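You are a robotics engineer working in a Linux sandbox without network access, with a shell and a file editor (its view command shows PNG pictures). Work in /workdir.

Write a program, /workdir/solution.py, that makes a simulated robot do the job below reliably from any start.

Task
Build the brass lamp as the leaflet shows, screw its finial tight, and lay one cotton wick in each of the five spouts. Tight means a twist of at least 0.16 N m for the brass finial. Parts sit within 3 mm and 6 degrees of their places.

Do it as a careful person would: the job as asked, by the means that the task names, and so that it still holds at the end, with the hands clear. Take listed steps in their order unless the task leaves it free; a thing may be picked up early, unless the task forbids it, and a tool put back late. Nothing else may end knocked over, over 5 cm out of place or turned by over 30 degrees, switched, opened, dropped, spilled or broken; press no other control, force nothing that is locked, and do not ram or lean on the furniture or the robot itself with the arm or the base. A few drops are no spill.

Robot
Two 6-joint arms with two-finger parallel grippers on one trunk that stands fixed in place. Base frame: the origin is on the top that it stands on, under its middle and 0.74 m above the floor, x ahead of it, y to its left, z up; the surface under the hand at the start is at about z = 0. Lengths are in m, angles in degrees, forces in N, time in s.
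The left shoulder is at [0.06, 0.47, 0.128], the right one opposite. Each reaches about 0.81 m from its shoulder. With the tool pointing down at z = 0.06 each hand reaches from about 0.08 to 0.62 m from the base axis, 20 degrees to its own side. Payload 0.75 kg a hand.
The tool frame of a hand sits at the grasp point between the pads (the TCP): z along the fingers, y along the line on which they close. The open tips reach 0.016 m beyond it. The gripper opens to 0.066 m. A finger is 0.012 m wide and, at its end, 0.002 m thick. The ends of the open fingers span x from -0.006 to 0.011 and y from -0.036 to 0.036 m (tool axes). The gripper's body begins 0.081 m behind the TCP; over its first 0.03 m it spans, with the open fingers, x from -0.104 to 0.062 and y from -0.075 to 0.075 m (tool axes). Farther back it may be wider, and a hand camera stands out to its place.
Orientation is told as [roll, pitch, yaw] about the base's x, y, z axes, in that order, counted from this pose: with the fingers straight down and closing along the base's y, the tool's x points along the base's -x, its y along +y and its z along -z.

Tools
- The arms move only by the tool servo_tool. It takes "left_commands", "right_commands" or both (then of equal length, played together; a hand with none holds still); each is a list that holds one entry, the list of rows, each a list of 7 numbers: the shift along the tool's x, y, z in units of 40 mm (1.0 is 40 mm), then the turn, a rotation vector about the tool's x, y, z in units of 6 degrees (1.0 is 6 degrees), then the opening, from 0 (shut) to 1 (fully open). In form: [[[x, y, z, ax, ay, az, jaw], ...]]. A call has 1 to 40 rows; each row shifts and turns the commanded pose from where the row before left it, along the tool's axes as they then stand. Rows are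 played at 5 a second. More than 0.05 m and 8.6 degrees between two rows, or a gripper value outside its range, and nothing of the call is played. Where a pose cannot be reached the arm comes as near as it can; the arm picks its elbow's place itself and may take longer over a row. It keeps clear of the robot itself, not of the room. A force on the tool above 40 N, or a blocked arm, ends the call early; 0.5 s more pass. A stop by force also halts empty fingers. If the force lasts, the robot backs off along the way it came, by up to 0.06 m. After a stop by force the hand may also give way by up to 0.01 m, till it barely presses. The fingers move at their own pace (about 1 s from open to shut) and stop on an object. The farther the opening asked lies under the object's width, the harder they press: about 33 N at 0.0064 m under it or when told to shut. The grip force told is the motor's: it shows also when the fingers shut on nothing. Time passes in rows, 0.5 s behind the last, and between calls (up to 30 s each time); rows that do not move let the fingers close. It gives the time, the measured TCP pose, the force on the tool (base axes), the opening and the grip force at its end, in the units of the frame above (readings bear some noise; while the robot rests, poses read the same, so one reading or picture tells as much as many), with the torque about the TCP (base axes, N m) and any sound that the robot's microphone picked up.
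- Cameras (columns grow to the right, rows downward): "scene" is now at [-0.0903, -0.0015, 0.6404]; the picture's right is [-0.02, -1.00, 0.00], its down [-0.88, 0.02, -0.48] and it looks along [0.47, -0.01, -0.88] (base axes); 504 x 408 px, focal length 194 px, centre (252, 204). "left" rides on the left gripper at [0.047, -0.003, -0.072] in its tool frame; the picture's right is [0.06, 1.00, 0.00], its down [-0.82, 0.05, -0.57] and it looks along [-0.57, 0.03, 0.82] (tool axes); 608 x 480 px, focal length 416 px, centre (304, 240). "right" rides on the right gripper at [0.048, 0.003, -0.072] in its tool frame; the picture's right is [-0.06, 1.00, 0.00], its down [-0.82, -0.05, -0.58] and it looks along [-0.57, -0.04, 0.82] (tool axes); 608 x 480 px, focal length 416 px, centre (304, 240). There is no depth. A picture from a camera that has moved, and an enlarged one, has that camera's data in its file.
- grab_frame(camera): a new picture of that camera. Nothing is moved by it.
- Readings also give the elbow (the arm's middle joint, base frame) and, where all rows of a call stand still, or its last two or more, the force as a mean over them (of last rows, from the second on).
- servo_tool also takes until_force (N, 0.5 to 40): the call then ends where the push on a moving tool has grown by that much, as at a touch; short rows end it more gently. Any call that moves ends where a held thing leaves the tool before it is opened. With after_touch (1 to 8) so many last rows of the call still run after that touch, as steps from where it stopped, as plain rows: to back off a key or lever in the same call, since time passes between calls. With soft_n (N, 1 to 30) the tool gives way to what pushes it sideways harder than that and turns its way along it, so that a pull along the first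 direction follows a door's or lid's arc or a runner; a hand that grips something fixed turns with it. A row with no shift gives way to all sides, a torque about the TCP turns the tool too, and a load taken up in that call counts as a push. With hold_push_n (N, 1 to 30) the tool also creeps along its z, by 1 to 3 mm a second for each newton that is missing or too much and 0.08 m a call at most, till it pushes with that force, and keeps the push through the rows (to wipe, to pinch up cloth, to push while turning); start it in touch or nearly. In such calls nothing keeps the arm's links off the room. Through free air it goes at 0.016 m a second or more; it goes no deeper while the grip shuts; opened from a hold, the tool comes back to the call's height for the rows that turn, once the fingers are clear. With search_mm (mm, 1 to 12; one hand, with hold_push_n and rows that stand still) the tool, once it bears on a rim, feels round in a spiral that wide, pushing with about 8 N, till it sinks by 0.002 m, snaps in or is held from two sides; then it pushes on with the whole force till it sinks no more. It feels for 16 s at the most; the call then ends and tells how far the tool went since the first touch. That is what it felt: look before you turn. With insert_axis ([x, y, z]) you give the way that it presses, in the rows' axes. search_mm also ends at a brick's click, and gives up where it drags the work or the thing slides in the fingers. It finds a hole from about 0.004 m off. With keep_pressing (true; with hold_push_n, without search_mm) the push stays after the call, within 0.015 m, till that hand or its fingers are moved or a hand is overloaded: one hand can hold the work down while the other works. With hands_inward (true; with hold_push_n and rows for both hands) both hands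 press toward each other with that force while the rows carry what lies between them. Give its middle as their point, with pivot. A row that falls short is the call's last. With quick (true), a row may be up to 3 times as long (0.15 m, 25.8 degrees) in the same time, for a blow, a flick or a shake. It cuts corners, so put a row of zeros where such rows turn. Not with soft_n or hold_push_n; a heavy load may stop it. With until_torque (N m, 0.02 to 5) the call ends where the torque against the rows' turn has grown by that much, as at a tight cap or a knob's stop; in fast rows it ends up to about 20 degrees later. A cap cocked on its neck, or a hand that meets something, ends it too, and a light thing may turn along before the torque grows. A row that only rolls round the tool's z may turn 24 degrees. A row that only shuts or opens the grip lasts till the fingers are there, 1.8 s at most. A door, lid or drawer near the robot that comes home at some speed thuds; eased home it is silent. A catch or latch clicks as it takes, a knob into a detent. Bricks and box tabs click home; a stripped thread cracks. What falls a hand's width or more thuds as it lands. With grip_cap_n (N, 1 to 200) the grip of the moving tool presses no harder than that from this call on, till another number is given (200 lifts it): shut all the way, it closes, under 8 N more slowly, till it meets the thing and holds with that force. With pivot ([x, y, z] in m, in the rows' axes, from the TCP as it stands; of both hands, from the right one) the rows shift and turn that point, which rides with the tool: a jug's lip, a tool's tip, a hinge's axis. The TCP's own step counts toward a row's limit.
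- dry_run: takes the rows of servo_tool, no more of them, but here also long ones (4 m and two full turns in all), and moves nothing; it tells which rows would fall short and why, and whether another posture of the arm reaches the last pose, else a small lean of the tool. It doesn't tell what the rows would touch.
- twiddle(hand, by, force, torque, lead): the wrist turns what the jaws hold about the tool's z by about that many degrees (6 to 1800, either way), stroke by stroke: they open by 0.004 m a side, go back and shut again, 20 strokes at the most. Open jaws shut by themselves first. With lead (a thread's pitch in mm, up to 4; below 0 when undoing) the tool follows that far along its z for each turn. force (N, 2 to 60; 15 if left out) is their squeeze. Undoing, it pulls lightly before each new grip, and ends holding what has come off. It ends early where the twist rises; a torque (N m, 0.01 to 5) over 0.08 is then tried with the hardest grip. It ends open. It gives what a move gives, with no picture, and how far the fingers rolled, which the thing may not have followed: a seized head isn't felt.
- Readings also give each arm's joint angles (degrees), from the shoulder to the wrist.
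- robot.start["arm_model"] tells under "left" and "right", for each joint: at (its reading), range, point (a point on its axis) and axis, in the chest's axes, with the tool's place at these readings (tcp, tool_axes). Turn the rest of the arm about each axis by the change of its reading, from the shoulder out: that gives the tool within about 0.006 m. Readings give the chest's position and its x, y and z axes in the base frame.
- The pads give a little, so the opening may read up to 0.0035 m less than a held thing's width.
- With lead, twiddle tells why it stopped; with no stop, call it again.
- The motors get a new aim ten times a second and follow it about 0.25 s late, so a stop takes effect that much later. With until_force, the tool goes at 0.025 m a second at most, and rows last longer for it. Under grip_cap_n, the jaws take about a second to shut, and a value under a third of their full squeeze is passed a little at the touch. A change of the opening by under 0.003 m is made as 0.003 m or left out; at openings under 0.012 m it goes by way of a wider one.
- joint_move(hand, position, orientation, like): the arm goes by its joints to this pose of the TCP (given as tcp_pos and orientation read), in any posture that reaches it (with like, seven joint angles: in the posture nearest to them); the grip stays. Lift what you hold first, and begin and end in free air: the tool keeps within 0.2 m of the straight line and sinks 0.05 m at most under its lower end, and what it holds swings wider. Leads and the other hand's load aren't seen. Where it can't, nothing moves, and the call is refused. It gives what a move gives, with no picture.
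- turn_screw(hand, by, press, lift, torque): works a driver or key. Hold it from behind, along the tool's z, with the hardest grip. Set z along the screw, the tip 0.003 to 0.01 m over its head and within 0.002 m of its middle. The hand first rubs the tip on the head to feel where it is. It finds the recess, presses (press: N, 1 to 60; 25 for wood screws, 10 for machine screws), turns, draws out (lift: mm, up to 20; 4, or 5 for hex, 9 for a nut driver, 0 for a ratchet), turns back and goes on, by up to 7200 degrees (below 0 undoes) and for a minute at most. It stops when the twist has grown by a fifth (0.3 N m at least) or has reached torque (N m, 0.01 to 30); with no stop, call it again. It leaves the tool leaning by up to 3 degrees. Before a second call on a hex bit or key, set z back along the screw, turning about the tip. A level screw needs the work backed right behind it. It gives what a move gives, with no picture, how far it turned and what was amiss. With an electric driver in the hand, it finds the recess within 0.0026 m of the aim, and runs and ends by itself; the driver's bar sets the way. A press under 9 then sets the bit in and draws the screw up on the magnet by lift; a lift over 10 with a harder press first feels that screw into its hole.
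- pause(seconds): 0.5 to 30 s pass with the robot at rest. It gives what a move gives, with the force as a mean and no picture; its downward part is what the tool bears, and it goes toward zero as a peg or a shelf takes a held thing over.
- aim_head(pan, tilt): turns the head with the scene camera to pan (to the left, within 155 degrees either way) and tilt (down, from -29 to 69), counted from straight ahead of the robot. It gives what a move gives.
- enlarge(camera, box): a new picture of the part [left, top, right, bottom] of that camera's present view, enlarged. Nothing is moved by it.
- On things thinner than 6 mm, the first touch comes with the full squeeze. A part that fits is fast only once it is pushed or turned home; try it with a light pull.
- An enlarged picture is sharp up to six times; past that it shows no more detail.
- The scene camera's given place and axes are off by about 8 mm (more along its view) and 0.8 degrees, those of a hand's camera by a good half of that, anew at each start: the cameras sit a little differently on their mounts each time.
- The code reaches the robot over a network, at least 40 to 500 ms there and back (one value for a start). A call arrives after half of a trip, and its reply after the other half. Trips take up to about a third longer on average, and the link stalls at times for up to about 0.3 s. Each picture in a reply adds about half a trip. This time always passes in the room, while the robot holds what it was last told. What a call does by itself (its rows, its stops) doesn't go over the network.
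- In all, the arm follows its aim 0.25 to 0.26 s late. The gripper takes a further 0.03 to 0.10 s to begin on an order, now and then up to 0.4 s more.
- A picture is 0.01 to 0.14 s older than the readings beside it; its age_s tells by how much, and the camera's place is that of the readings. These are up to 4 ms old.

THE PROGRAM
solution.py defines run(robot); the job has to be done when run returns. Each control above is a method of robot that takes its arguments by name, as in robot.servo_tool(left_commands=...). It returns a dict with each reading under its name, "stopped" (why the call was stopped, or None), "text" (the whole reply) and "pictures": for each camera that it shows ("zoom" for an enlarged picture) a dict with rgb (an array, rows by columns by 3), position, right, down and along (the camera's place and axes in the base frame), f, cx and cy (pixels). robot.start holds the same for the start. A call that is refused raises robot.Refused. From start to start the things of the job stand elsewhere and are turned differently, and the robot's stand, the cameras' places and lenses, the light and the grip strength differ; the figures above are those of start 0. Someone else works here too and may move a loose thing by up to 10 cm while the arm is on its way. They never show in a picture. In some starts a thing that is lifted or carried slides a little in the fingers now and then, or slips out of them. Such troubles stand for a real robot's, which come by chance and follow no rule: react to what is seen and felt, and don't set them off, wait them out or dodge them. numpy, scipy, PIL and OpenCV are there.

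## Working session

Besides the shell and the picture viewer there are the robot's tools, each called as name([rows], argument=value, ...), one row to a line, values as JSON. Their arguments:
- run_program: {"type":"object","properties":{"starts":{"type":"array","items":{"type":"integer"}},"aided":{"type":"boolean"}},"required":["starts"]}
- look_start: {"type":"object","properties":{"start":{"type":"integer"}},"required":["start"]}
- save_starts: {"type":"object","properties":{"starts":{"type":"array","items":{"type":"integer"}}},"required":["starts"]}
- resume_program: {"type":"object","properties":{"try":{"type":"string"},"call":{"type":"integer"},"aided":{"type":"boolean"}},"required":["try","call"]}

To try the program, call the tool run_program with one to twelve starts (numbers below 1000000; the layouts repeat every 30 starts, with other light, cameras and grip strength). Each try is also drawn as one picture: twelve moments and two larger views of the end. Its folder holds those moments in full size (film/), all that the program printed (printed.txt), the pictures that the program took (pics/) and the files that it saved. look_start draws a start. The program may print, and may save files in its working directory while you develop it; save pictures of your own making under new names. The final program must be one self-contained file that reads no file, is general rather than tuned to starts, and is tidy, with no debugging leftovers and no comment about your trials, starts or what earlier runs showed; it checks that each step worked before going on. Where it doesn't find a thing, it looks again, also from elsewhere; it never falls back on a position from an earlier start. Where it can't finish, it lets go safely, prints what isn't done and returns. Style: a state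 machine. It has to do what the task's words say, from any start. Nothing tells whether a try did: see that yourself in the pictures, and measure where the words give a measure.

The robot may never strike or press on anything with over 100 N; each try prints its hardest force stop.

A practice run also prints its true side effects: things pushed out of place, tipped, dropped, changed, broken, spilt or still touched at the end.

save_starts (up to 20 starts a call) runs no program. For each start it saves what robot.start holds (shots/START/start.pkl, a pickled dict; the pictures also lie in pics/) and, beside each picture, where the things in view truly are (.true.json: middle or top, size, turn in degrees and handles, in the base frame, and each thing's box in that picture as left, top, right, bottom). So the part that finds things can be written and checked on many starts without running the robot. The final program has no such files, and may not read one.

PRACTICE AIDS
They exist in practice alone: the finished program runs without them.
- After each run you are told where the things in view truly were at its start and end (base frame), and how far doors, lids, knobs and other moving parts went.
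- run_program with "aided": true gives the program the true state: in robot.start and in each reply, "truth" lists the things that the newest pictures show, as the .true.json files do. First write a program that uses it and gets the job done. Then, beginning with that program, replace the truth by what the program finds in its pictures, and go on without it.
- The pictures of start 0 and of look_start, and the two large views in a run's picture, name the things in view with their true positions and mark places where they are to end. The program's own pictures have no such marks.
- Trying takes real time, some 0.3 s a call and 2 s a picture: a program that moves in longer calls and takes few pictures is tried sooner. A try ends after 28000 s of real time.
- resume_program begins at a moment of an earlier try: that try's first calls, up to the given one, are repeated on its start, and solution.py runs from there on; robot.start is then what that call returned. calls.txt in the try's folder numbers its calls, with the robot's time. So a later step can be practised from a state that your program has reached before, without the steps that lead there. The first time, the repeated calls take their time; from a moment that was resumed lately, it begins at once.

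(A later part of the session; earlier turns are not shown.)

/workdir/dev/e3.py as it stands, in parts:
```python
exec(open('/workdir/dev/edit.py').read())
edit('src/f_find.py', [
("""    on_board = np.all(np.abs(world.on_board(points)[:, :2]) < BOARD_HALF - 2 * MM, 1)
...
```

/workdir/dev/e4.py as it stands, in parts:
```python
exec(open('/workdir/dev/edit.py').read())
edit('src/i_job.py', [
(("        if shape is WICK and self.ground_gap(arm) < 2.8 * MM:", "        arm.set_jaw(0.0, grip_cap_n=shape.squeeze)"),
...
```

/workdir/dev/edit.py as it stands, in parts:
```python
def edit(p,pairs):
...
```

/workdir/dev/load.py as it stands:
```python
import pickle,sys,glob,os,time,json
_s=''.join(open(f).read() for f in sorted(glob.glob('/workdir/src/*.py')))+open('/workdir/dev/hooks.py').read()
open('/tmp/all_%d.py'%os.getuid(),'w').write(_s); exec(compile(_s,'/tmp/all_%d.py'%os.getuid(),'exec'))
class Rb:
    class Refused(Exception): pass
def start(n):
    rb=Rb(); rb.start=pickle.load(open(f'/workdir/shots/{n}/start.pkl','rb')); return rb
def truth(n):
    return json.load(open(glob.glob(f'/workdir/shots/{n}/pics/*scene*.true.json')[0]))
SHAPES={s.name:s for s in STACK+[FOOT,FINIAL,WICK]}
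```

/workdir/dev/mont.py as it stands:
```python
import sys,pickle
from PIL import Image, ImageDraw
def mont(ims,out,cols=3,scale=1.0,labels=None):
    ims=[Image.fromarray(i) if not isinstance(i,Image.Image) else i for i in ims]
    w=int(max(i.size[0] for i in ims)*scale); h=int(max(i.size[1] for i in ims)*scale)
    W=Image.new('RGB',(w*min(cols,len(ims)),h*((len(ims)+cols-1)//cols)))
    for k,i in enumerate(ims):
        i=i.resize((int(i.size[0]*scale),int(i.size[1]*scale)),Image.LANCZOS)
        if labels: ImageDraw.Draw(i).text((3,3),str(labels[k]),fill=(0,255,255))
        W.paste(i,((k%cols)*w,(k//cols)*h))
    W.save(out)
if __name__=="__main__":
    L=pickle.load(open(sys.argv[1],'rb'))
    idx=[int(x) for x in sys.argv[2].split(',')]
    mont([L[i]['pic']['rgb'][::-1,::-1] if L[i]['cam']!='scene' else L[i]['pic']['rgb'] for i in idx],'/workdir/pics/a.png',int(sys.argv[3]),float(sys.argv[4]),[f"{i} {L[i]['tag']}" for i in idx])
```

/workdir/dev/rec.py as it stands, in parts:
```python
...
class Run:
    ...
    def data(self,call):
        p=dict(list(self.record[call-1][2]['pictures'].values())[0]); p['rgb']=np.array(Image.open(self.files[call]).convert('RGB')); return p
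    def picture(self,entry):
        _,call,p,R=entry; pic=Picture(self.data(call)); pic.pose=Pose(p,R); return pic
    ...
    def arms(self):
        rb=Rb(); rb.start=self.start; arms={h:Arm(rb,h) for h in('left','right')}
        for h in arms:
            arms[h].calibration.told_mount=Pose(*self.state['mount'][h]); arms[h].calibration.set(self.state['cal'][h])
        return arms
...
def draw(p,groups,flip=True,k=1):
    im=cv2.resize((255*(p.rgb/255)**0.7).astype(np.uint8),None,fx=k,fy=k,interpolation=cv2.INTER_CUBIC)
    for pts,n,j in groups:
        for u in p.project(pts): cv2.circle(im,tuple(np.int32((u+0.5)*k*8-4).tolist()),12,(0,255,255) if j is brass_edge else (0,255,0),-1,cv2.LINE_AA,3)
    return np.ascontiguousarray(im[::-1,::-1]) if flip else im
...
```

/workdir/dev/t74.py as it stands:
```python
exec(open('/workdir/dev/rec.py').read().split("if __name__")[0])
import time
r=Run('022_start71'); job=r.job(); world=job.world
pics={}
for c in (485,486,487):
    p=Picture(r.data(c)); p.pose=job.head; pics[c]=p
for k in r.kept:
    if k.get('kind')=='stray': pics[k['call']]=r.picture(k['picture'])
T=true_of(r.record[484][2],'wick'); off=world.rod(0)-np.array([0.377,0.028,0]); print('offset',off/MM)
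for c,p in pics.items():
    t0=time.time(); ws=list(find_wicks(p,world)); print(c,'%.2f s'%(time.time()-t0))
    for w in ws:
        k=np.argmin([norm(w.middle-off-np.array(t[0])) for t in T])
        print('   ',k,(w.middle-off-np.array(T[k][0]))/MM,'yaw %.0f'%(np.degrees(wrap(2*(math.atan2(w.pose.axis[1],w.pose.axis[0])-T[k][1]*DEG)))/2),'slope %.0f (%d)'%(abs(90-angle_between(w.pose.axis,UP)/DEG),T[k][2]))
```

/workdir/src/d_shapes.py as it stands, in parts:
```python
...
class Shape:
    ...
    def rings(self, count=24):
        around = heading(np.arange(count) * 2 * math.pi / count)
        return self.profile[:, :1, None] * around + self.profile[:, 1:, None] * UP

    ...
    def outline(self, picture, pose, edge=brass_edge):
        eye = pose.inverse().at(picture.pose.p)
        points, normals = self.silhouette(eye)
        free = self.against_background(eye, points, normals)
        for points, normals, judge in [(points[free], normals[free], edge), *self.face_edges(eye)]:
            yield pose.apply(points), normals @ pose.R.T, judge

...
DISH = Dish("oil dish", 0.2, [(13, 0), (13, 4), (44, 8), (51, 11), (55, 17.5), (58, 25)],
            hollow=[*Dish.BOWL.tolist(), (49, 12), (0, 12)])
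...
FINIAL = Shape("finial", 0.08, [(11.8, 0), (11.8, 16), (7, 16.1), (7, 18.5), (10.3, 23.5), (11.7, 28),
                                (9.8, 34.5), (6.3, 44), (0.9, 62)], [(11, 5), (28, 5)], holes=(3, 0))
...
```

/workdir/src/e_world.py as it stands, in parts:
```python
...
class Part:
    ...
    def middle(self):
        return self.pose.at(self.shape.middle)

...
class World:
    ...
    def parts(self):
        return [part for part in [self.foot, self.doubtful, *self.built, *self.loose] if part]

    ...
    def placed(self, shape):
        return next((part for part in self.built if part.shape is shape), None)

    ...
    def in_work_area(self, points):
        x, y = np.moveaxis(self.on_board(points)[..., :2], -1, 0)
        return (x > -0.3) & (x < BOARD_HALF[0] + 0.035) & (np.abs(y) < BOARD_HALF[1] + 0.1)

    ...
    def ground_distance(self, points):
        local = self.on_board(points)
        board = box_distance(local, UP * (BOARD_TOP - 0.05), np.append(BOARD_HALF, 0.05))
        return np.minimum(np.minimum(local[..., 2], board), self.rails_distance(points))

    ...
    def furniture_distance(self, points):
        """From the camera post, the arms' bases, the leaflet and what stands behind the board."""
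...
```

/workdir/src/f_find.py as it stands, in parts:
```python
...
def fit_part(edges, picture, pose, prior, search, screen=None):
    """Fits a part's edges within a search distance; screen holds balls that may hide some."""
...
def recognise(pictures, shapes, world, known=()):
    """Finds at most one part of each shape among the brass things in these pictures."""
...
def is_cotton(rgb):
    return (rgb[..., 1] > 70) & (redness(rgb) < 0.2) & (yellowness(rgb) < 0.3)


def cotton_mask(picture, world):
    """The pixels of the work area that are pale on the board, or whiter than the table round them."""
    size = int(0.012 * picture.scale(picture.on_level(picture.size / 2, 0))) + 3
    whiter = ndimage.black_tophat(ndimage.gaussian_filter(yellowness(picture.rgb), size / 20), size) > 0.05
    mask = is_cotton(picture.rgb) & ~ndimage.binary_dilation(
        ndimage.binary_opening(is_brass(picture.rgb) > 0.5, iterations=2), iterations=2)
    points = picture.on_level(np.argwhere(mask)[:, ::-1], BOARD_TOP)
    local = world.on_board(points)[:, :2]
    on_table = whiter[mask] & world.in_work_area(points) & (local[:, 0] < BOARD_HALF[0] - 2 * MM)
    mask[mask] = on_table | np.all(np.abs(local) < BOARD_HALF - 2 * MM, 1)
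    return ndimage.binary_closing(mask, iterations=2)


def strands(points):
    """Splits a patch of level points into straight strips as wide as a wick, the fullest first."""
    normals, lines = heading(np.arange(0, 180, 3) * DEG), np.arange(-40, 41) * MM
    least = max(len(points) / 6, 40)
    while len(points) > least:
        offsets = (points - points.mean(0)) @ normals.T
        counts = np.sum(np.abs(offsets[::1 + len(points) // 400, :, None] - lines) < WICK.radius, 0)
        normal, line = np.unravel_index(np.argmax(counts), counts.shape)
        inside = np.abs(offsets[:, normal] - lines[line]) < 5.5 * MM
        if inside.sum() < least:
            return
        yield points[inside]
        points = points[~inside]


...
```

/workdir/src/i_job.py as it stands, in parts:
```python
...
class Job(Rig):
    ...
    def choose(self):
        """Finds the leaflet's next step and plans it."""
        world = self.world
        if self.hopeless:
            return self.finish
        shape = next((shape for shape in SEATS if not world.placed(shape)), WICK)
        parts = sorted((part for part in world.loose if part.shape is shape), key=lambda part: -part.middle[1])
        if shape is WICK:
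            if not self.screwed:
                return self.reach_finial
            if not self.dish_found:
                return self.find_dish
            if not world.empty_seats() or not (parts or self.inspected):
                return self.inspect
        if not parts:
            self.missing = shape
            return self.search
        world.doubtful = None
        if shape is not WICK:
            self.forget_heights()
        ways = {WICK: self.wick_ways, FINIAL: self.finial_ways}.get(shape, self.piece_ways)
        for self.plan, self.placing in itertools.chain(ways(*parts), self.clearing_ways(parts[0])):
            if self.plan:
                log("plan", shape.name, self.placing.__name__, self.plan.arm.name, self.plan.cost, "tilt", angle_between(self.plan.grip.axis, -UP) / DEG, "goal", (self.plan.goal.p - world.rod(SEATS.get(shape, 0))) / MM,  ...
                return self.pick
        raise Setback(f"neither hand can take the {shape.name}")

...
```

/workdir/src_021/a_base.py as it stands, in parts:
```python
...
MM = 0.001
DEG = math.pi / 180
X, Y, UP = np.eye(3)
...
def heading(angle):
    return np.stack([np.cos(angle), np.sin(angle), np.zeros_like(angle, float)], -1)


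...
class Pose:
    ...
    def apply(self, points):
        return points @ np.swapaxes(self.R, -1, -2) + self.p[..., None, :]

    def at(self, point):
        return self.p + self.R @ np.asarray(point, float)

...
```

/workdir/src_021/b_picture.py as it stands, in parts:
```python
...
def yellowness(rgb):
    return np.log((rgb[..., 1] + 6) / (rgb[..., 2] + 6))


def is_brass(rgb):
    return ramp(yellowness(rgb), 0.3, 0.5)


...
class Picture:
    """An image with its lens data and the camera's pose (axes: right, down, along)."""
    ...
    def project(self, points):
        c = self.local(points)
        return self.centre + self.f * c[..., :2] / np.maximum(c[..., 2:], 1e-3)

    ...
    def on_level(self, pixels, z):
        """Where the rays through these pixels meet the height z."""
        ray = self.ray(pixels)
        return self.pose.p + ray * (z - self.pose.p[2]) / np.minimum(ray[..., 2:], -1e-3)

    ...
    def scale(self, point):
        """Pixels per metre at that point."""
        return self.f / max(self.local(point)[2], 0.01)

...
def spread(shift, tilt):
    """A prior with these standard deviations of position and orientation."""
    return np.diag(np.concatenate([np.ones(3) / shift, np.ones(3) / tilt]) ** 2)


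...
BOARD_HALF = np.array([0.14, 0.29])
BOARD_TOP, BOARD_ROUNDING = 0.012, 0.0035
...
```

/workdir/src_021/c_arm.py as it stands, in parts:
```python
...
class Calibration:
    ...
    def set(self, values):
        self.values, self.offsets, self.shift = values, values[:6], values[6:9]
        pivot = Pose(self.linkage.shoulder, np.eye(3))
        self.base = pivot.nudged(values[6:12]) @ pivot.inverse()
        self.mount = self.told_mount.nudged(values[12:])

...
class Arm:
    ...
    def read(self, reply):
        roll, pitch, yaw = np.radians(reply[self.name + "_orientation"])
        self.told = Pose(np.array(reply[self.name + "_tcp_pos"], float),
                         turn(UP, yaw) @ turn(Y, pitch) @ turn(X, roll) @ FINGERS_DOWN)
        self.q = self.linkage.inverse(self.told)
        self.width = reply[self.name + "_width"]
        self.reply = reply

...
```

View /workdir/pics/a.png

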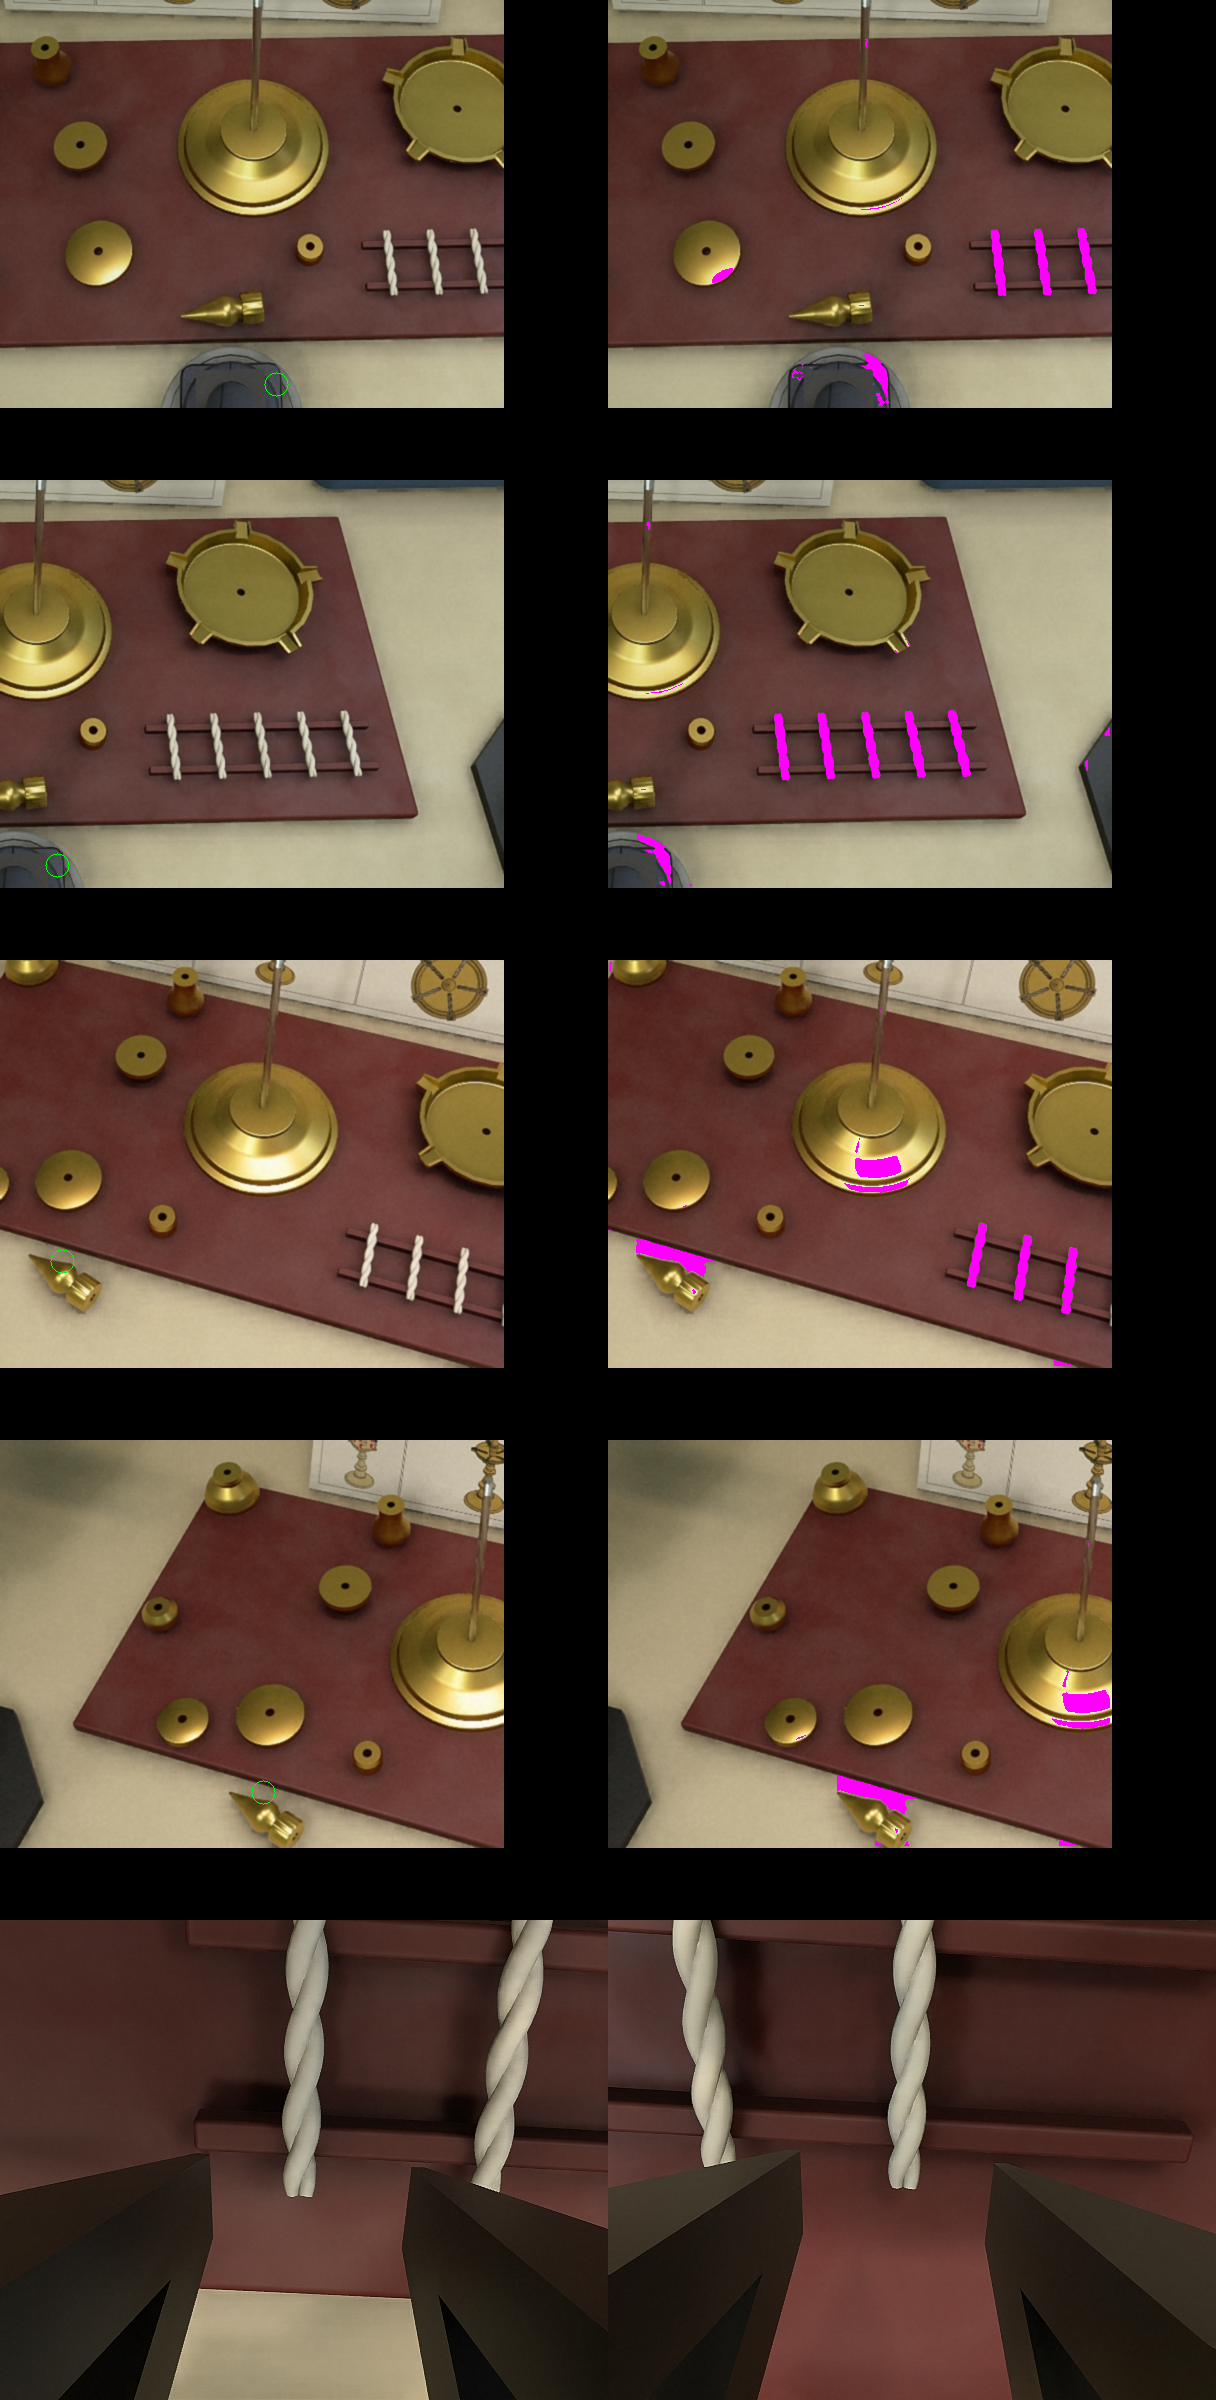

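```bash
cd /workdir && cat > dev/e5.py <<'EOF'
exec(open('/workdir/dev/edit.py').read())
edit('src/f_find.py', [
(("def cotton_mask(picture, world):", "def strands(points):"),
'''def cotton_mask(picture, world):
    """The pixels that are pale on the board or, once no brass lies there, whiter than the open table."""
    size = int(0.012 * picture.scale(picture.on_level(picture.size / 2, 0))) + 3
    whiter = ndimage.black_tophat(ndimage.gaussian_filter(yellowness(picture.rgb), size / 20), size) > 0.05
    mask = is_cotton(picture.rgb) & ~ndimage.binary_dilation(
        ndimage.binary_opening(is_brass(picture.rgb) > 0.5, iterations=2), iterations=2)
    points = picture.on_level(np.argwhere(mask)[:, ::-1], BOARD_TOP)
    on_board = np.all(np.abs(world.on_board(points)[:, :2]) < BOARD_HALF - 2 * MM, 1)
    on_table = whiter[mask] & world.in_work_area(points) & (world.furniture_distance(points) > 0.012)
    mask[mask] = on_board | on_table & bool(world.placed(FINIAL))
    return ndimage.binary_closing(mask, iterations=2)


'''),
])
edit('src/i_job.py', [
("""        parts = sorted((part for part in world.loose if part.shape is shape), key=lambda part: -part.middle[1])
""", """        parts = sorted((part for part in world.loose if part.shape is shape),
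                       key=lambda part: (part.middle[2] < BOARD_TOP, -part.middle[1]))
"""),
])
EOF
python dev/e5.py; python dev/t74.py | grep -c yaw; python dev/t74.py | head -14; python dev/t75.py | grep survey; python dev/build.py 022_start71@506@survey
```

```text
27
offset [-6.09 -4.31  0.  ]
485 0.10 s
    2 [2.99 1.3  2.92] yaw 2 slope 6 (0)
    1 [ 1.07 -0.39  0.4 ] yaw 0 slope 19 (22)
486 0.10 s
    1 [ 0.36  0.21 -0.1 ] yaw -0 slope 18 (22)
487 0.13 s
    2 [2.98 1.39 2.92] yaw 2 slope 6 (0)
    3 [ 3.07 -1.12 -0.2 ] yaw 1 slope 10 (11)
    4 [ 5.95 -3.76 -6.8 ] yaw -10 slope 0 (22)
    1 [ 0.9  -0.44  0.4 ] yaw 1 slope 19 (22)
    0 [ 1.14 -1.14  0.2 ] yaw 1 slope 0 (60)
489 0.13 s
    0 [ 0.42 -2.94  0.2 ] yaw 1 slope 0 (60)
start60 survey 5 5 [0.17 0.   0.  ]
start62 survey 5 5 [0. 0. 0.]
start63 survey 5 5 [0. 0. 0.]
start64 survey 5 5 [0.69 0.   0.  ]
start65 survey 5 5 [0. 0. 0.]
start66 survey 5 5 [0. 0. 0.]
start67 survey 5 5 [0. 0. 0.]
start68 survey 5 5 [0.02 2.24 0.  ]
start70 survey 5 5 [0. 0. 0.]
start71 survey 5 5 [0. 0. 0.]
start74 survey 5 5 [0. 0. 0.]
start75 survey 5 5 [0. 0. 0.]
resume /workdir/runs/022_start71 506 survey
2857 lines
```

resume_program(try="022_start71", call=506)

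```text
start 71: the program ran to its end; ended at 1151 s after 95 calls; force stops 0; side effects: none; picture: runs/023_start71/film.png
truly, at the start (base frame, m): brass lamp foot middle [0.377, 0.028, 0.12], turned 90.0 degrees; brass bell piece middle [0.396, 0.295, 0.028], turned -54.0 degrees; brass large collar middle [0.224, 0.175, 0.018], turned -62.0 degrees; brass vase piece middle [0.467, 0.162, 0.035], turned 175.0 degrees; brass small collar middle [0.26, 0.273, 0.018], turned 153.0 degrees; brass stem bead middle [0.326, 0.27, 0.022], turned -145.0 degrees; brass flared piece middle [0.342, 0.144, 0.025], turned -153.0 degrees; brass top sleeve middle [0.281, -0.021, 0.021], turned -129.0 degrees; brass oil dish middle [0.412, -0.168, 0.025], turned 21.0 degrees; cotton wick middle [0.267, -0.077, 0.023], turned 0.0 degrees; cotton wick middle [0.267, -0.112, 0.023], turned 0.0 degrees; cotton wick middle [0.267, -0.147, 0.023], turned 0.0 degrees; cotton wick middle [0.267, -0.182, 0.023], turned 0.0 degrees; cotton wick middle [0.267, -0.217, 0.023], turned 0.0 degrees; brass finial middle [0.23, -0.018, 0.024], turned -73.0 degrees; red work board middle [0.352, 0.028, 0.01], turned -90.0 degrees
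truly, at the end (base frame, m): brass lamp foot middle [0.377, 0.028, 0.12], turned 90.0 degrees; brass bell piece middle [0.377, 0.028, 0.06], turned -109.0 degrees; brass large collar middle [0.377, 0.028, 0.081], turned -88.0 degrees; brass vase piece middle [0.377, 0.028, 0.109], turned 136.0 degrees; brass small collar middle [0.377, 0.028, 0.137], turned 96.0 degrees; brass top sleeve middle [0.377, 0.029, 0.209], turned -89.0 degrees; brass oil dish middle [0.379, 0.033, 0.2], turned 68.0 degrees; cotton wick middle [0.339, 0.003, 0.208], turned 32.0 degrees; cotton wick middle [0.394, 0.07, 0.208], turned 69.0 degrees; cotton wick middle [0.423, 0.025, 0.208], turned -5.0 degrees; cotton wick middle [0.343, 0.06, 0.208], turned 141.0 degrees; cotton wick middle [0.389, -0.015, 0.208], turned 104.0 degrees; brass finial middle [0.377, 0.028, 0.249], turned 105.0 degrees; orange t-shirt middle [0.63, -0.401, 0.036], its own corners (two of the hem, then the upper outer ends) [[0.709, -0.396, 0.005], [0.637, -0.405, 0.005], [0.581, -0.303, 0.005], [0.685, -0.478, 0.005]], the middle of its top edge [0.546, -0.378, 0.009], 20% lying open; shallow tiffin tin middle [0.382, -0.672, 0.023], turned 90.0 degrees; laundry tub middle [0.633, -0.392, 0.035], turned -90.0 degrees
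.  56.  -4.  75. 130.]
[556  1058] STATE pick
[559  1068] close look [ 9.08 -2.35 -0.  ] 163.13
Setback: the wick isn't seen where it was
[559  1068] STATE recover
[561  1071] STATE survey
[565  1076] foot again 0.79 62 [-0.02  0.02 -0.12]
[565  1076]    foot [370.94  23.6   28.  ] 0.00 0.00
[565  1076]    wick [ 326.46 -190.09   15.2 ] 90.00 0.00
[565  1076]    wick [163.22 -82.37   3.2 ] 90.00 0.00
[565  1076] STATE calibrate_arms
[565  1076] STATE choose
[565  1076] STATE find_dish
[566  1076] foot again 0.87 62 [-0.03  0.17 -0.12]
[567  1076] dish from the head [0.33 0.27 0.32 0.32 0.36 0.71 0.7  0.6  0.43 0.38 0.29 0.33] [0.04 1.22 0.22] [-0.25  0.2   0.05]
[567  1076] STATE choose
[567  1076] plan wick lay_wick right 7.80 tilt 70.00 goal [  4.79 -19.42 203.9 ] [ 46.   8. 123.   1.  28.   2.] [ 57.  28.  55.  -4.  76. -49.]
[567  1076] STATE pick
[569  1083] close look [-0.06 -1.31  0.  ] 0.58
[571  1087]      settle [1.   0.31 0.86]
[572  1088] touched down 0.70
[573  1090] closed 6.10 6.40 22.20
[574  1092] STATE lay_wick
[576  1097] dish 0.49 129 [ 0.56 -1.    0.59] [-0.18 -0.48  0.28] [-0.51 -1.29 -0.  ]
[576  1097] held wick 0.31 14 [0.56 0.01 1.37]
[577  1100]      settle [ 1.94  0.24 -1.26]
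[578  1101]      settle [ 0.71  0.25 -0.45]
[579  1102]      settle [-0.1   0.02  1.15]
[582  1105] STATE choose
[582  1105] plan wick lay_wick left 6.07 tilt 85.00 goal [-16.99 -10.56 203.9 ] [-80.  49.  53.   1.  78.  68.] [-56.  21.  64.  -9.  73.  90.]
[582  1105] STATE pick
[584  1113] close look [-0.83 -1.49  0.  ] 1.10
[586  1118]      settle [-0.62  0.47 -0.84]
[587  1119] touched down -1.60
[588  1120] closed 6.20 6.40 20.70
[589  1122] STATE lay_wick
[592  1130] dish 0.84 95 [-0.18  0.2  -1.49] [ 0.25 -0.19  0.17] [-0.11 -1.34 -0.  ]
[592  1130] held wick 0.07 14 [-0.22 -0.02  8.15]
[593  1133]      settle [-1.8   0.38 -0.05]
[594  1135]      settle [-0.2  -0.54  0.19]
[597  1138] STATE choose
[597  1138] STATE inspect
[600  1142] dish 0.94 284 [-0.91 -0.29  0.02] [-0.01 -0.48  0.01] [-0.29 -1.34 -1.72]
[600  1142]   wick score 0.91
[600  1142]   wick score 0.91
[600  1142]   wick score 0.88
[600  1142]   wick score 0.70
[600  1142]   wick score 0.63
[600  1142]   wick off [ 0.01 -2.01  1.01] 1.49
[600  1142]   wick off [-0.16  0.03 -0.77] 0.35
[600  1142]   wick off [0.01 1.7  1.3 ] 0.20
[600  1142]   wick off [-0.16 -1.   -0.36] 1.52
[600  1142]   wick off [-0.17  1.29  0.05] 1.52
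[600  1142] STATE finish
The lamp is built.
[601  1151] STATE end
```

```bash
cd /workdir && grep -v "settle\|STATE\|foot\|dish " runs/023_start71/printed.txt | head -60 | cut -c1-170
```

```text
[509     0]    wick [287.9  -13.14  17.91] 95.71 0.00
[509     0]    wick [198.97   1.25  12.4 ] 109.29 0.00
[509     0]    wick [ 316.76 -188.91   15.2 ] 90.00 0.00
[509     0]    wick [ 295.07 -180.89   20.4 ] 78.69 0.00
[509     0]    wick [163.18 -82.31   3.2 ] 90.00 0.00
[509     0] plan wick lay_wick left 2.44 tilt 80.00 goal [  7.55  18.52 203.9 ] [-76.  28.  90.   6.  55. 118.] [-52.  27.  53.   1.  89.  62.]
[511   963] close look [-0.94 -1.74 -0.5 ] 178.59
[515   971] closed 6.10 6.40 23.70
[518   978] held wick 0.50 14 [-1.95  0.21 -1.47]
[524   987] plan wick lay_wick left 7.82 tilt 85.00 goal [ 19.95  -1.46 203.9 ] [-67.  41.  66.   7.  73.  83.] [-46.  31.  48. -15.  82. -39.]
[526   996] close look [-2.12 -2.92 -2.71] 5.80
[530  1002] touched down -1.59
[531  1004] closed 6.20 6.40 19.10
[534  1015] held wick 0.60 14 [0.18 0.02 0.97]
[539  1023] plan wick lay_wick right 9.37 tilt 85.00 goal [-15.28  12.91 203.9 ] [ 46.  22. 100.  11.  71.  35.] [ 63.  28.  57.  -2.  65. -70.]
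[541  1028] close look [ 4.7  -0.27 -0.44] 177.88
[544  1034] closed 6.10 6.40 22.30
[548  1046] held wick 0.50 14 [-0.07  0.   -0.04]
[556  1058] plan wick lay_wick right 7.47 tilt 70.00 goal [  4.77 -19.42 203.9 ] [ 50.  28.  92.  -4.  79. -11.] [ 56.  27.  56.  -4.  75. 130.]
[559  1068] close look [ 9.08 -2.35 -0.  ] 163.13
Setback: the wick isn't seen where it was
[565  1076]    wick [ 326.46 -190.09   15.2 ] 90.00 0.00
[565  1076]    wick [163.22 -82.37   3.2 ] 90.00 0.00
[567  1076] plan wick lay_wick right 7.80 tilt 70.00 goal [  4.79 -19.42 203.9 ] [ 46.   8. 123.   1.  28.   2.] [ 57.  28.  55.  -4.  76. -49.]
[569  1083] close look [-0.06 -1.31  0.  ] 0.58
[572  1088] touched down 0.70
[573  1090] closed 6.10 6.40 22.20
[576  1097] held wick 0.31 14 [0.56 0.01 1.37]
[582  1105] plan wick lay_wick left 6.07 tilt 85.00 goal [-16.99 -10.56 203.9 ] [-80.  49.  53.   1.  78.  68.] [-56.  21.  64.  -9.  73.  90.]
[584  1113] close look [-0.83 -1.49  0.  ] 1.10
[587  1119] touched down -1.60
[588  1120] closed 6.20 6.40 20.70
[592  1130] held wick 0.07 14 [-0.22 -0.02  8.15]
[600  1142]   wick score 0.91
[600  1142]   wick score 0.91
[600  1142]   wick score 0.88
[600  1142]   wick score 0.70
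[600  1142]   wick score 0.63
[600  1142]   wick off [ 0.01 -2.01  1.01] 1.49
[600  1142]   wick off [-0.16  0.03 -0.77] 0.35
[600  1142]   wick off [0.01 1.7  1.3 ] 0.20
[600  1142]   wick off [-0.16 -1.   -0.36] 1.52
[600  1142]   wick off [-0.17  1.29  0.05] 1.52
The lamp is built.
```

View /workdir/runs/023_start71/film.png

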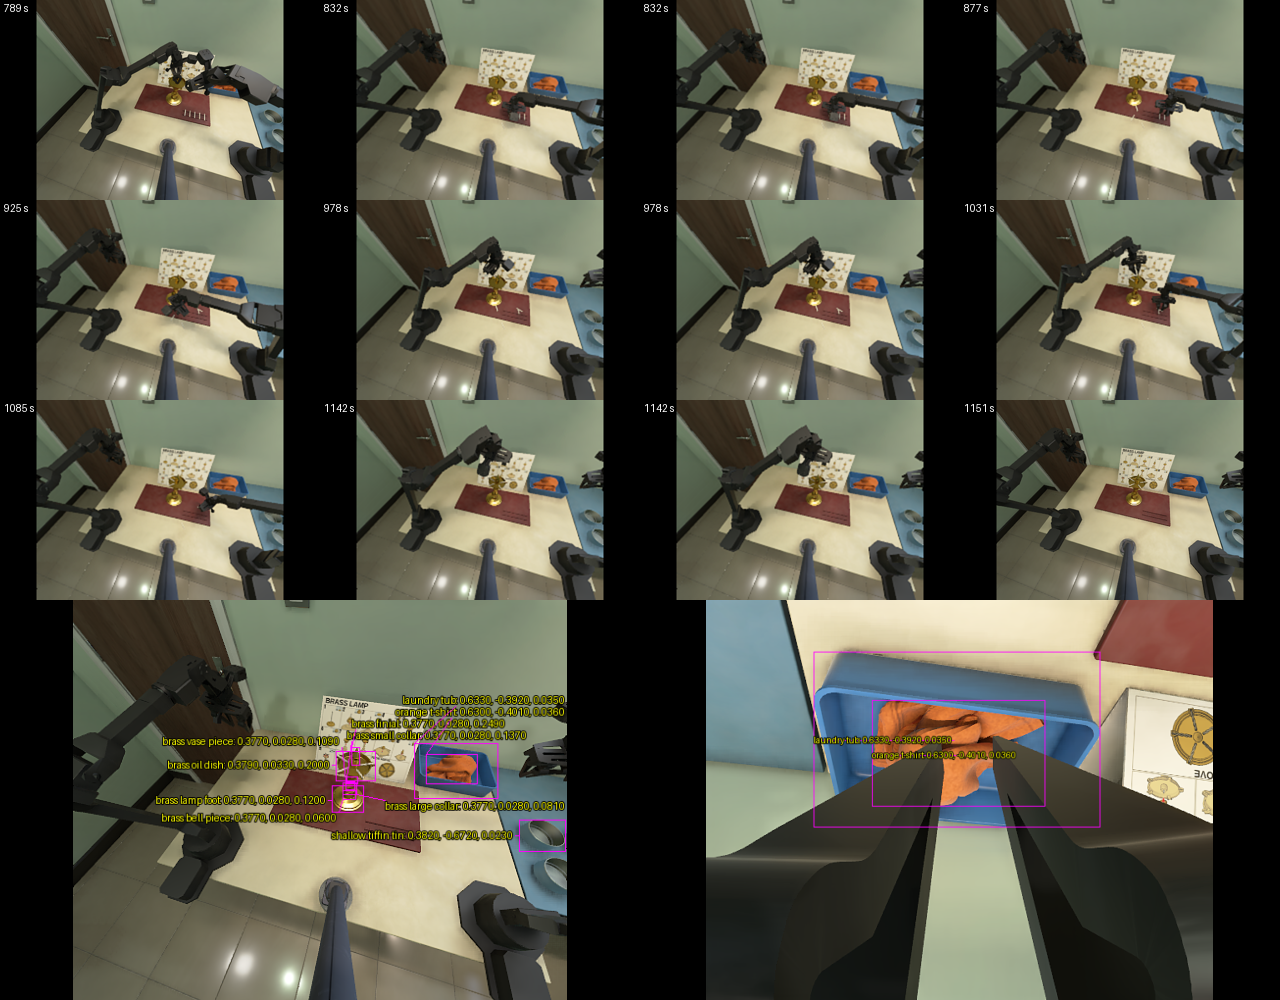

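```bash
cd /workdir && cat dev/hooks.py dev/build.py; grep -n "Setback\|oil dish" runs/016_start7/printed.txt | tail -30 | cut -c1-200; sed -n 212,228p runs/016_start7/calls.txt | cut -c1-160; sed -n 141,148p src/a_base.py
```

```text
import pickle, time, traceback, types, zlib, base64
KEPT, CLOCK, SNAPS = [], [None], []
np.set_printoptions(precision=2, suppress=True, linewidth=220)
def log(*args):
    print("[%3d %5.0f]" % (CLOCK[0].calls, CLOCK[0].time) if CLOCK[0] else "", *[("%.2f" % a if isinstance(a, (float, np.floating)) else a) for a in args])
def _plain(v):
    if isinstance(v, Pose): return ("Pose", v.p, v.R)
    if isinstance(v, Picture): return ("Picture", v.call, v.pose.p, v.pose.R)
    return v
def keep(**entry):
    KEPT.append({k: _plain(v) for k, v in entry.items()} | {"call": CLOCK[0].calls if CLOCK[0] else 0})
def freeze(v, memo):
    if isinstance(v, Shape): return ("@shape", v.name)
    if isinstance(v, types.MethodType): return ("@method", v.__name__)
    if type(v).__name__ in ("Recorder", "Rb"): return ("@robot",)
    if globals().get(type(v).__name__) is type(v) and hasattr(v, "__dict__"):
        if id(v) in memo: return ("@ref", id(v))
        memo[id(v)] = v
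        return ("@obj", id(v), type(v).__name__, {k: freeze(x, memo) for k, x in v.__dict__.items() if k != "rgb"})
    if isinstance(v, dict): return ("@dict", [(freeze(k, memo), freeze(x, memo)) for k, x in v.items() if not (isinstance(k, str) and k in ("pictures", "truth"))])
    if isinstance(v, (list, tuple, set)): return ("@" + type(v).__name__, [freeze(x, memo) for x in v])
    return v
def thaw(v, robot, memo):
    if not isinstance(v, tuple): return v
    if v[0] == "@shape": return next(s for s in [FOOT, WICK, *SEATS] if s.name == v[1])
    if v[0] == "@method": return getattr(next(iter(memo.values())), v[1], None)
    if v[0] == "@robot": return robot
    if v[0] == "@ref": return memo[v[1]]
    if v[0] == "@obj":
        memo[v[1]] = o = object.__new__(globals()[v[2]])
        for k, x in v[3].items(): o.__dict__[k] = thaw(x, robot, memo)
        if v[2] == "World": o.__dict__.setdefault("stand", np.zeros(3))
        if v[2] == "Calibration": o.set(o.values)
        return o
    if v[0] == "@dict": return {thaw(k, robot, memo): thaw(x, robot, memo) for k, x in v[1]}
    return dict(list=list, tuple=tuple, set=set)[v[0][1:]](thaw(x, robot, memo) for x in v[1])
def snap(job, label):
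    log("STATE", label)
    if CLOCK[0]: SNAPS.append((CLOCK[0].calls, label, zlib.compress(pickle.dumps(freeze(job, {})))))
_init = Picture.__init__
def _picture(self, data):
    _init(self, data); self.call = CLOCK[0].calls if CLOCK[0] else 0
Picture.__init__ = _picture
def true_of(reply, name):
    return [(t["centre"], t["yaw"], t["tilt"], t["foot_top_z"][1]) for t in reply.get("truth") or [] if name in t["name"]]
RESUME = None
class Recorder:
    def __init__(self, robot):
        self.robot, self.start, self.Refused, self.calls, self.time, self.record = robot, robot.start, robot.Refused, 0, 0, []
        if RESUME: self.calls = RESUME[0]; self.record = [("replayed", {}, "replayed")] * RESUME[0]
    def __getattr__(self, name):
        def call(**args):
            self.calls += 1
            try: reply = getattr(self.robot, name)(**args)
            except self.Refused as e:
                self.record.append((name, args, "refused: " + str(e))); raise
            self.time = reply.get("time", self.time)
            slim = dict(reply); slim["pictures"] = {c: {k: v for k, v in p.items() if k != "rgb"} for c, p in reply.get("pictures", {}).items()}
            self.record.append((name, args, slim))
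            if "heard" in reply.get("text", "") or reply.get("stopped"): log("   TEXT", name, [l for l in reply["text"].split("\n") if "heard" in l or "stopped" in l])
            return reply
        return call
def run(robot):
    CLOCK[0] = rec = Recorder(robot)
    try:
        JOB[0] = thaw(pickle.loads(zlib.decompress(base64.b64decode(RESUME[2]))), rec, {}) if RESUME else Job(rec)
        main(JOB[0])
    except Exception:
        print(traceback.format_exc())
    finally:
        snap(JOB[0], "end")
        pickle.dump(dict(start=None if RESUME else robot.start, record=rec.record, kept=KEPT, snaps=SNAPS), open("rec.pkl", "wb"))
JOB = [None]
Job.TIME_LIMIT = 1600
def main(job):
    job.run(getattr(job, RESUME[1])) if RESUME else job.run(job.orient)
"""build.py [final] [extra.py ...] [RUN@CALL[@state]]"""
import glob,sys,pickle,base64
s=''.join(open(f).read() for f in sorted(glob.glob('/workdir/src/*.py')))
if 'final' in sys.argv:
    s=''.join(l for l in s.splitlines(True) if not l.rstrip().endswith('# dev'))
else:
    s+=open('/workdir/dev/hooks.py').read()
    for extra in sys.argv[1:]:
        if '@' in extra:
            tag,call,*state=extra.split('@'); d=glob.glob(f'/workdir/runs/{tag}*')[0]
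            snaps=pickle.load(open(d+'/rec.pkl','rb'))['snaps']
            c,label,data=[x for x in snaps if x[0]==int(call)][-1]
            label=state[0] if state else label
            s+=f'\nRESUME = {(c,label,base64.b64encode(data).decode())!r}\n'; print('resume',d,c,label)
        else: s+='\n'+open(extra).read()
compile(s,'solution.py','exec'); open('/workdir/solution.py','w').write(s); print(len(s.splitlines()),'lines')
6:[  9     8]    oil dish [ 413.88 -123.14   24.74] 0.29 0.95
200:[212   424] plan oil dish thread right 0.55 tilt 33.46 goal [0. 0. 1.] [ 62.  38.  73. -25.  87. -18.] [ 64.  27.  59. -19.  72. -93.]
208:Setback: the right arm was stopped: stopped in row 15 (right hand): the held thing left the tool; the commanded pose is now the measured one
216:[236   476]    oil dish [342.55 -70.48  30.63] 179.86 0.69
224:Setback: neither hand can take the oil dish
229:[243   484]    oil dish [342.33 -70.42  30.66] 179.89 0.69
237:Setback: neither hand can take the oil dish
242:[249   491]    oil dish [342.27 -70.38  30.8 ] 179.89 0.69
250:Setback: neither hand can take the oil dish
255:[254   497]    oil dish [342.38 -70.45  30.59] 179.88 0.69
263:Setback: neither hand can take the oil dish
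268:[259   503]    oil dish [342.28 -70.39  30.71] 179.89 0.69
276:Setback: neither hand can take the oil dish
281:[264   509]    oil dish [342.4  -70.44  30.64] 179.89 0.69
289:Setback: neither hand can take the oil dish
292:Not done: the oil dish isn't on the lamp; the top sleeve isn't on the lamp; the finial isn't on the lamp; the finial wasn't felt to be tight; 5 of the spouts have no wick in place.
212 424.2 s enlarge
213 433.1 s servo_tool
214 433.5 s enlarge
215 435.8 s servo_tool
216 437.6 s servo_tool
217 439.1 s servo_tool
218 440.9 s servo_tool
219 441.3 s enlarge
220 444.6 s servo_tool
221 449.4 s servo_tool
222 450.7 s pause
223 452.1 s pause
224 453.2 s joint_move
225 454.6 s servo_tool
226 460.0 s servo_tool
227 463.1 s servo_tool
228 463.4 s enlarge
FINGERS_DOWN = np.diag([-1.0, 1.0, -1.0])


def tool_axes(yaw, tilt=0.0):
    """Fingers down, then swung by tilt to point toward the heading yaw."""
    return turn(UP, yaw) @ turn(Y, -np.asarray(tilt)) @ FINGERS_DOWN
```

```bash
cd /workdir && sed -n 205,226p runs/016_start7/printed.txt | cut -c1-160; python dev/rec.py 016_start7 234,235,236 3 1.0; cat > dev/t77.py <<'EOF'
exec(open('/workdir/dev/rec.py').read().split("if __name__")[0])
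r=Run('016_start7'); print([(c,n) for c,n,_ in r.snaps][-42:-25])
job=r.job(236); print(sorted(job.__dict__)); print(sorted(job.arms['left'].__dict__)); print(sorted(job.world.__dict__)); print(job.arms['left'].calibration.values.shape)
j2=Run('021_start75').job(100);print(set(j2.__dict__)^set(job.__dict__), set(j2.arms['left'].__dict__)^set(job.arms['left'].__dict__), set(j2.world.__dict__)^set(job.world.__dict__), set(j2.arms['left'].calibration.__dict__)^set(job.arms['left'].calibration.__dict__))
EOF
python dev/t77.py
```

```text
[219   441] in hand 0.87 0.87 52 [ 1.15 -2.31 -2.24] [3.2  0.34 1.16] 3.40
[219   441] STATE thread
[221   449]    TEXT servo_tool ['heard: thud', 'stopped in row 15 (right hand): the held thing left the tool; the commanded pose is now the measured one']
Setback: the right arm was stopped: stopped in row 15 (right hand): the held thing left the tool; the commanded pose is now the measured one
[221   449] STATE recover
[225   455] STATE check_rod
[228   463] seated 0.14 118 [ 0.17  0.5  -0.07]
[231   470] seated 0.06 127 [ 2.36 -0.75  0.34]
[231   470] STATE survey
[236   476] foot again 0.68 62 [-0.9  -0.38 -0.09]
[236   476]    foot [383.96  56.86  28.  ] 0.00 0.00
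[236   476]    oil dish [342.55 -70.48  30.63] 179.86 0.69
[236   476]    top sleeve [185.59 170.77   8.8 ] 0.04 1.00
[236   476]    finial [259.53 -14.89  23.78] 90.30 0.97
[236   476]    wick [ 275.64 -118.37   23.2 ] 90.00 0.00
[236   476]    wick [ 276.02 -153.69   23.2 ] 90.00 0.00
[236   476]    wick [ 276.08 -189.04   23.2 ] 90.00 0.00
[236   476] STATE calibrate_arms
[236   476] STATE choose
Setback: neither hand can take the oil dish
[236   476] STATE recover
[238   481] STATE survey
[(106, 'pick'), (113, 'thread'), (135, 'choose'), (135, 'pick'), (142, 'thread'), (162, 'choose'), (162, 'pick'), (169, 'thread'), (186, 'choose'), (186, 'pick'), (196, 'thread'), (212, 'choose'), (212, 'pick'), (219, 'thread'), (221, 'recover'), (225, 'check_rod'), (231, 'survey')]
['arms', 'detours', 'dish_found', 'head', 'inspected', 'inspections', 'lean', 'lenses', 'missing', 'offset', 'placing', 'plan', 'random', 'robot', 'room', 'screwed', 'setbacks', 'stroke', 'tight', 'turned', 'twists', 'world']
['bias', 'calibrated', 'calibration', 'command', 'held', 'jaw', 'linkage', 'name', 'parking', 'q', 'reply', 'robot', 'shunned', 'side', 'told', 'tracked', 'width']
['board', 'built', 'doubtful', 'foot', 'loose', 'rails', 'stand']
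(18,)
set() set() set() set()
```

View /workdir/pics/a.png

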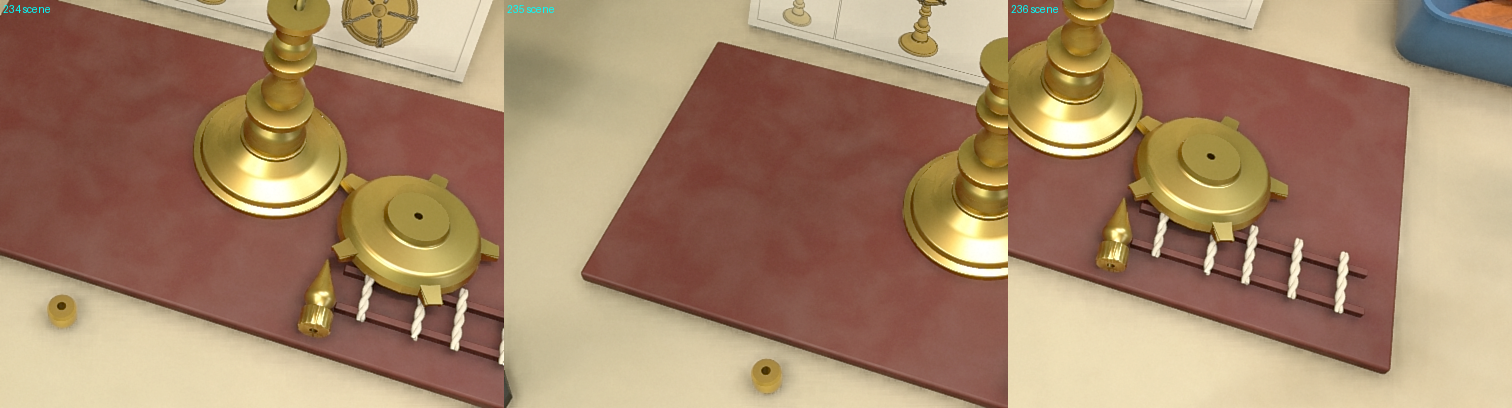

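```bash
cd /workdir && cat > dev/t78.py <<'EOF'
exec(open('/workdir/dev/rec.py').read().split("if __name__")[0])
r=Run('016_start7'); job=r.job(231); world=job.world
ims=[]
for c in (234,236):
    p=Picture(r.data(c)); p.pose=job.head
    pose=recognise([p],[DISH],world,world.parts[:1]+world.built)
    print(pose and (pose[0].middle/MM,pose[0].score))
    if not pose: continue
    pose=pose[0].pose
    for w in (5,3,2):
        fit=fit_part(DISH.outline,p,pose,spread(np.array([4,4,3])*MM,np.array([7,7,10])*DEG),w*MM); pose=fit.pose
        print(fit.support,pose.at(DISH.middle)/MM,pose.axis, 'gap',world.ground_distance(pose.apply(DISH.rings().reshape(-1,3))).min()/MM)
    k=5; im=draw(p,DISH.outline(p,pose),False,k)
    for rad,z in ((22,0),(22,4),(44,8)):
        for u in p.project(pose.apply(heading(np.arange(36)*10*DEG)*rad*MM+z*MM*UP)): cv2.circle(im,tuple(np.int32((u+0.5)*k).tolist()),1,(255,0,255),-1)
    u=np.int32(p.project(pose.at(DISH.middle))*k); ims.append(im[max(u[1]-400,0):u[1]+400,max(u[0]-450,0):u[0]+450])
mont(ims,'/workdir/pics/a.png',2,1.0)
EOF
python dev/t78.py; grep -h "oil dish" runs/016_start7/*.txt | tail -2 | cut -c1-300; python - <<'EOF'
import json,glob
for t in json.load(open(glob.glob('/workdir/shots/7/pics/*scene*.true.json')[0])):
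    if 'dish' in str(t): print(t)
EOF
```

```text
(array([342.56, -70.48,  30.63]), np.float64(0.6935126304626464))
0.8974972890820063 [341.18 -70.26  30.93] [-0.11  0.03 -0.99] gap -0.12235437598209081
0.8977404039157774 [341.09 -70.24  31.06] [-0.11  0.03 -0.99] gap -0.020953214060932812
0.8977355794632678 [341.03 -70.23  31.15] [-0.11  0.03 -0.99] gap 0.04922633969527829
(array([342.38, -70.48,  30.6 ]), np.float64(0.690339994430542))
0.8755407278730524 [341.03 -70.22  31.12] [-0.11  0.03 -0.99] gap -0.01832328405089456
0.8692522098695781 [340.89 -70.18  31.33] [-0.11  0.03 -0.99] gap 0.14354471079751352
0.8697064436794856 [340.8  -70.16  31.46] [-0.11  0.03 -0.99] gap 0.25194716271366435
Setback: neither hand can take the oil dish
Not done: the oil dish isn't on the lamp; the top sleeve isn't on the lamp; the finial isn't on the lamp; the finial wasn't felt to be tight; 5 of the spouts have no wick in place.
```

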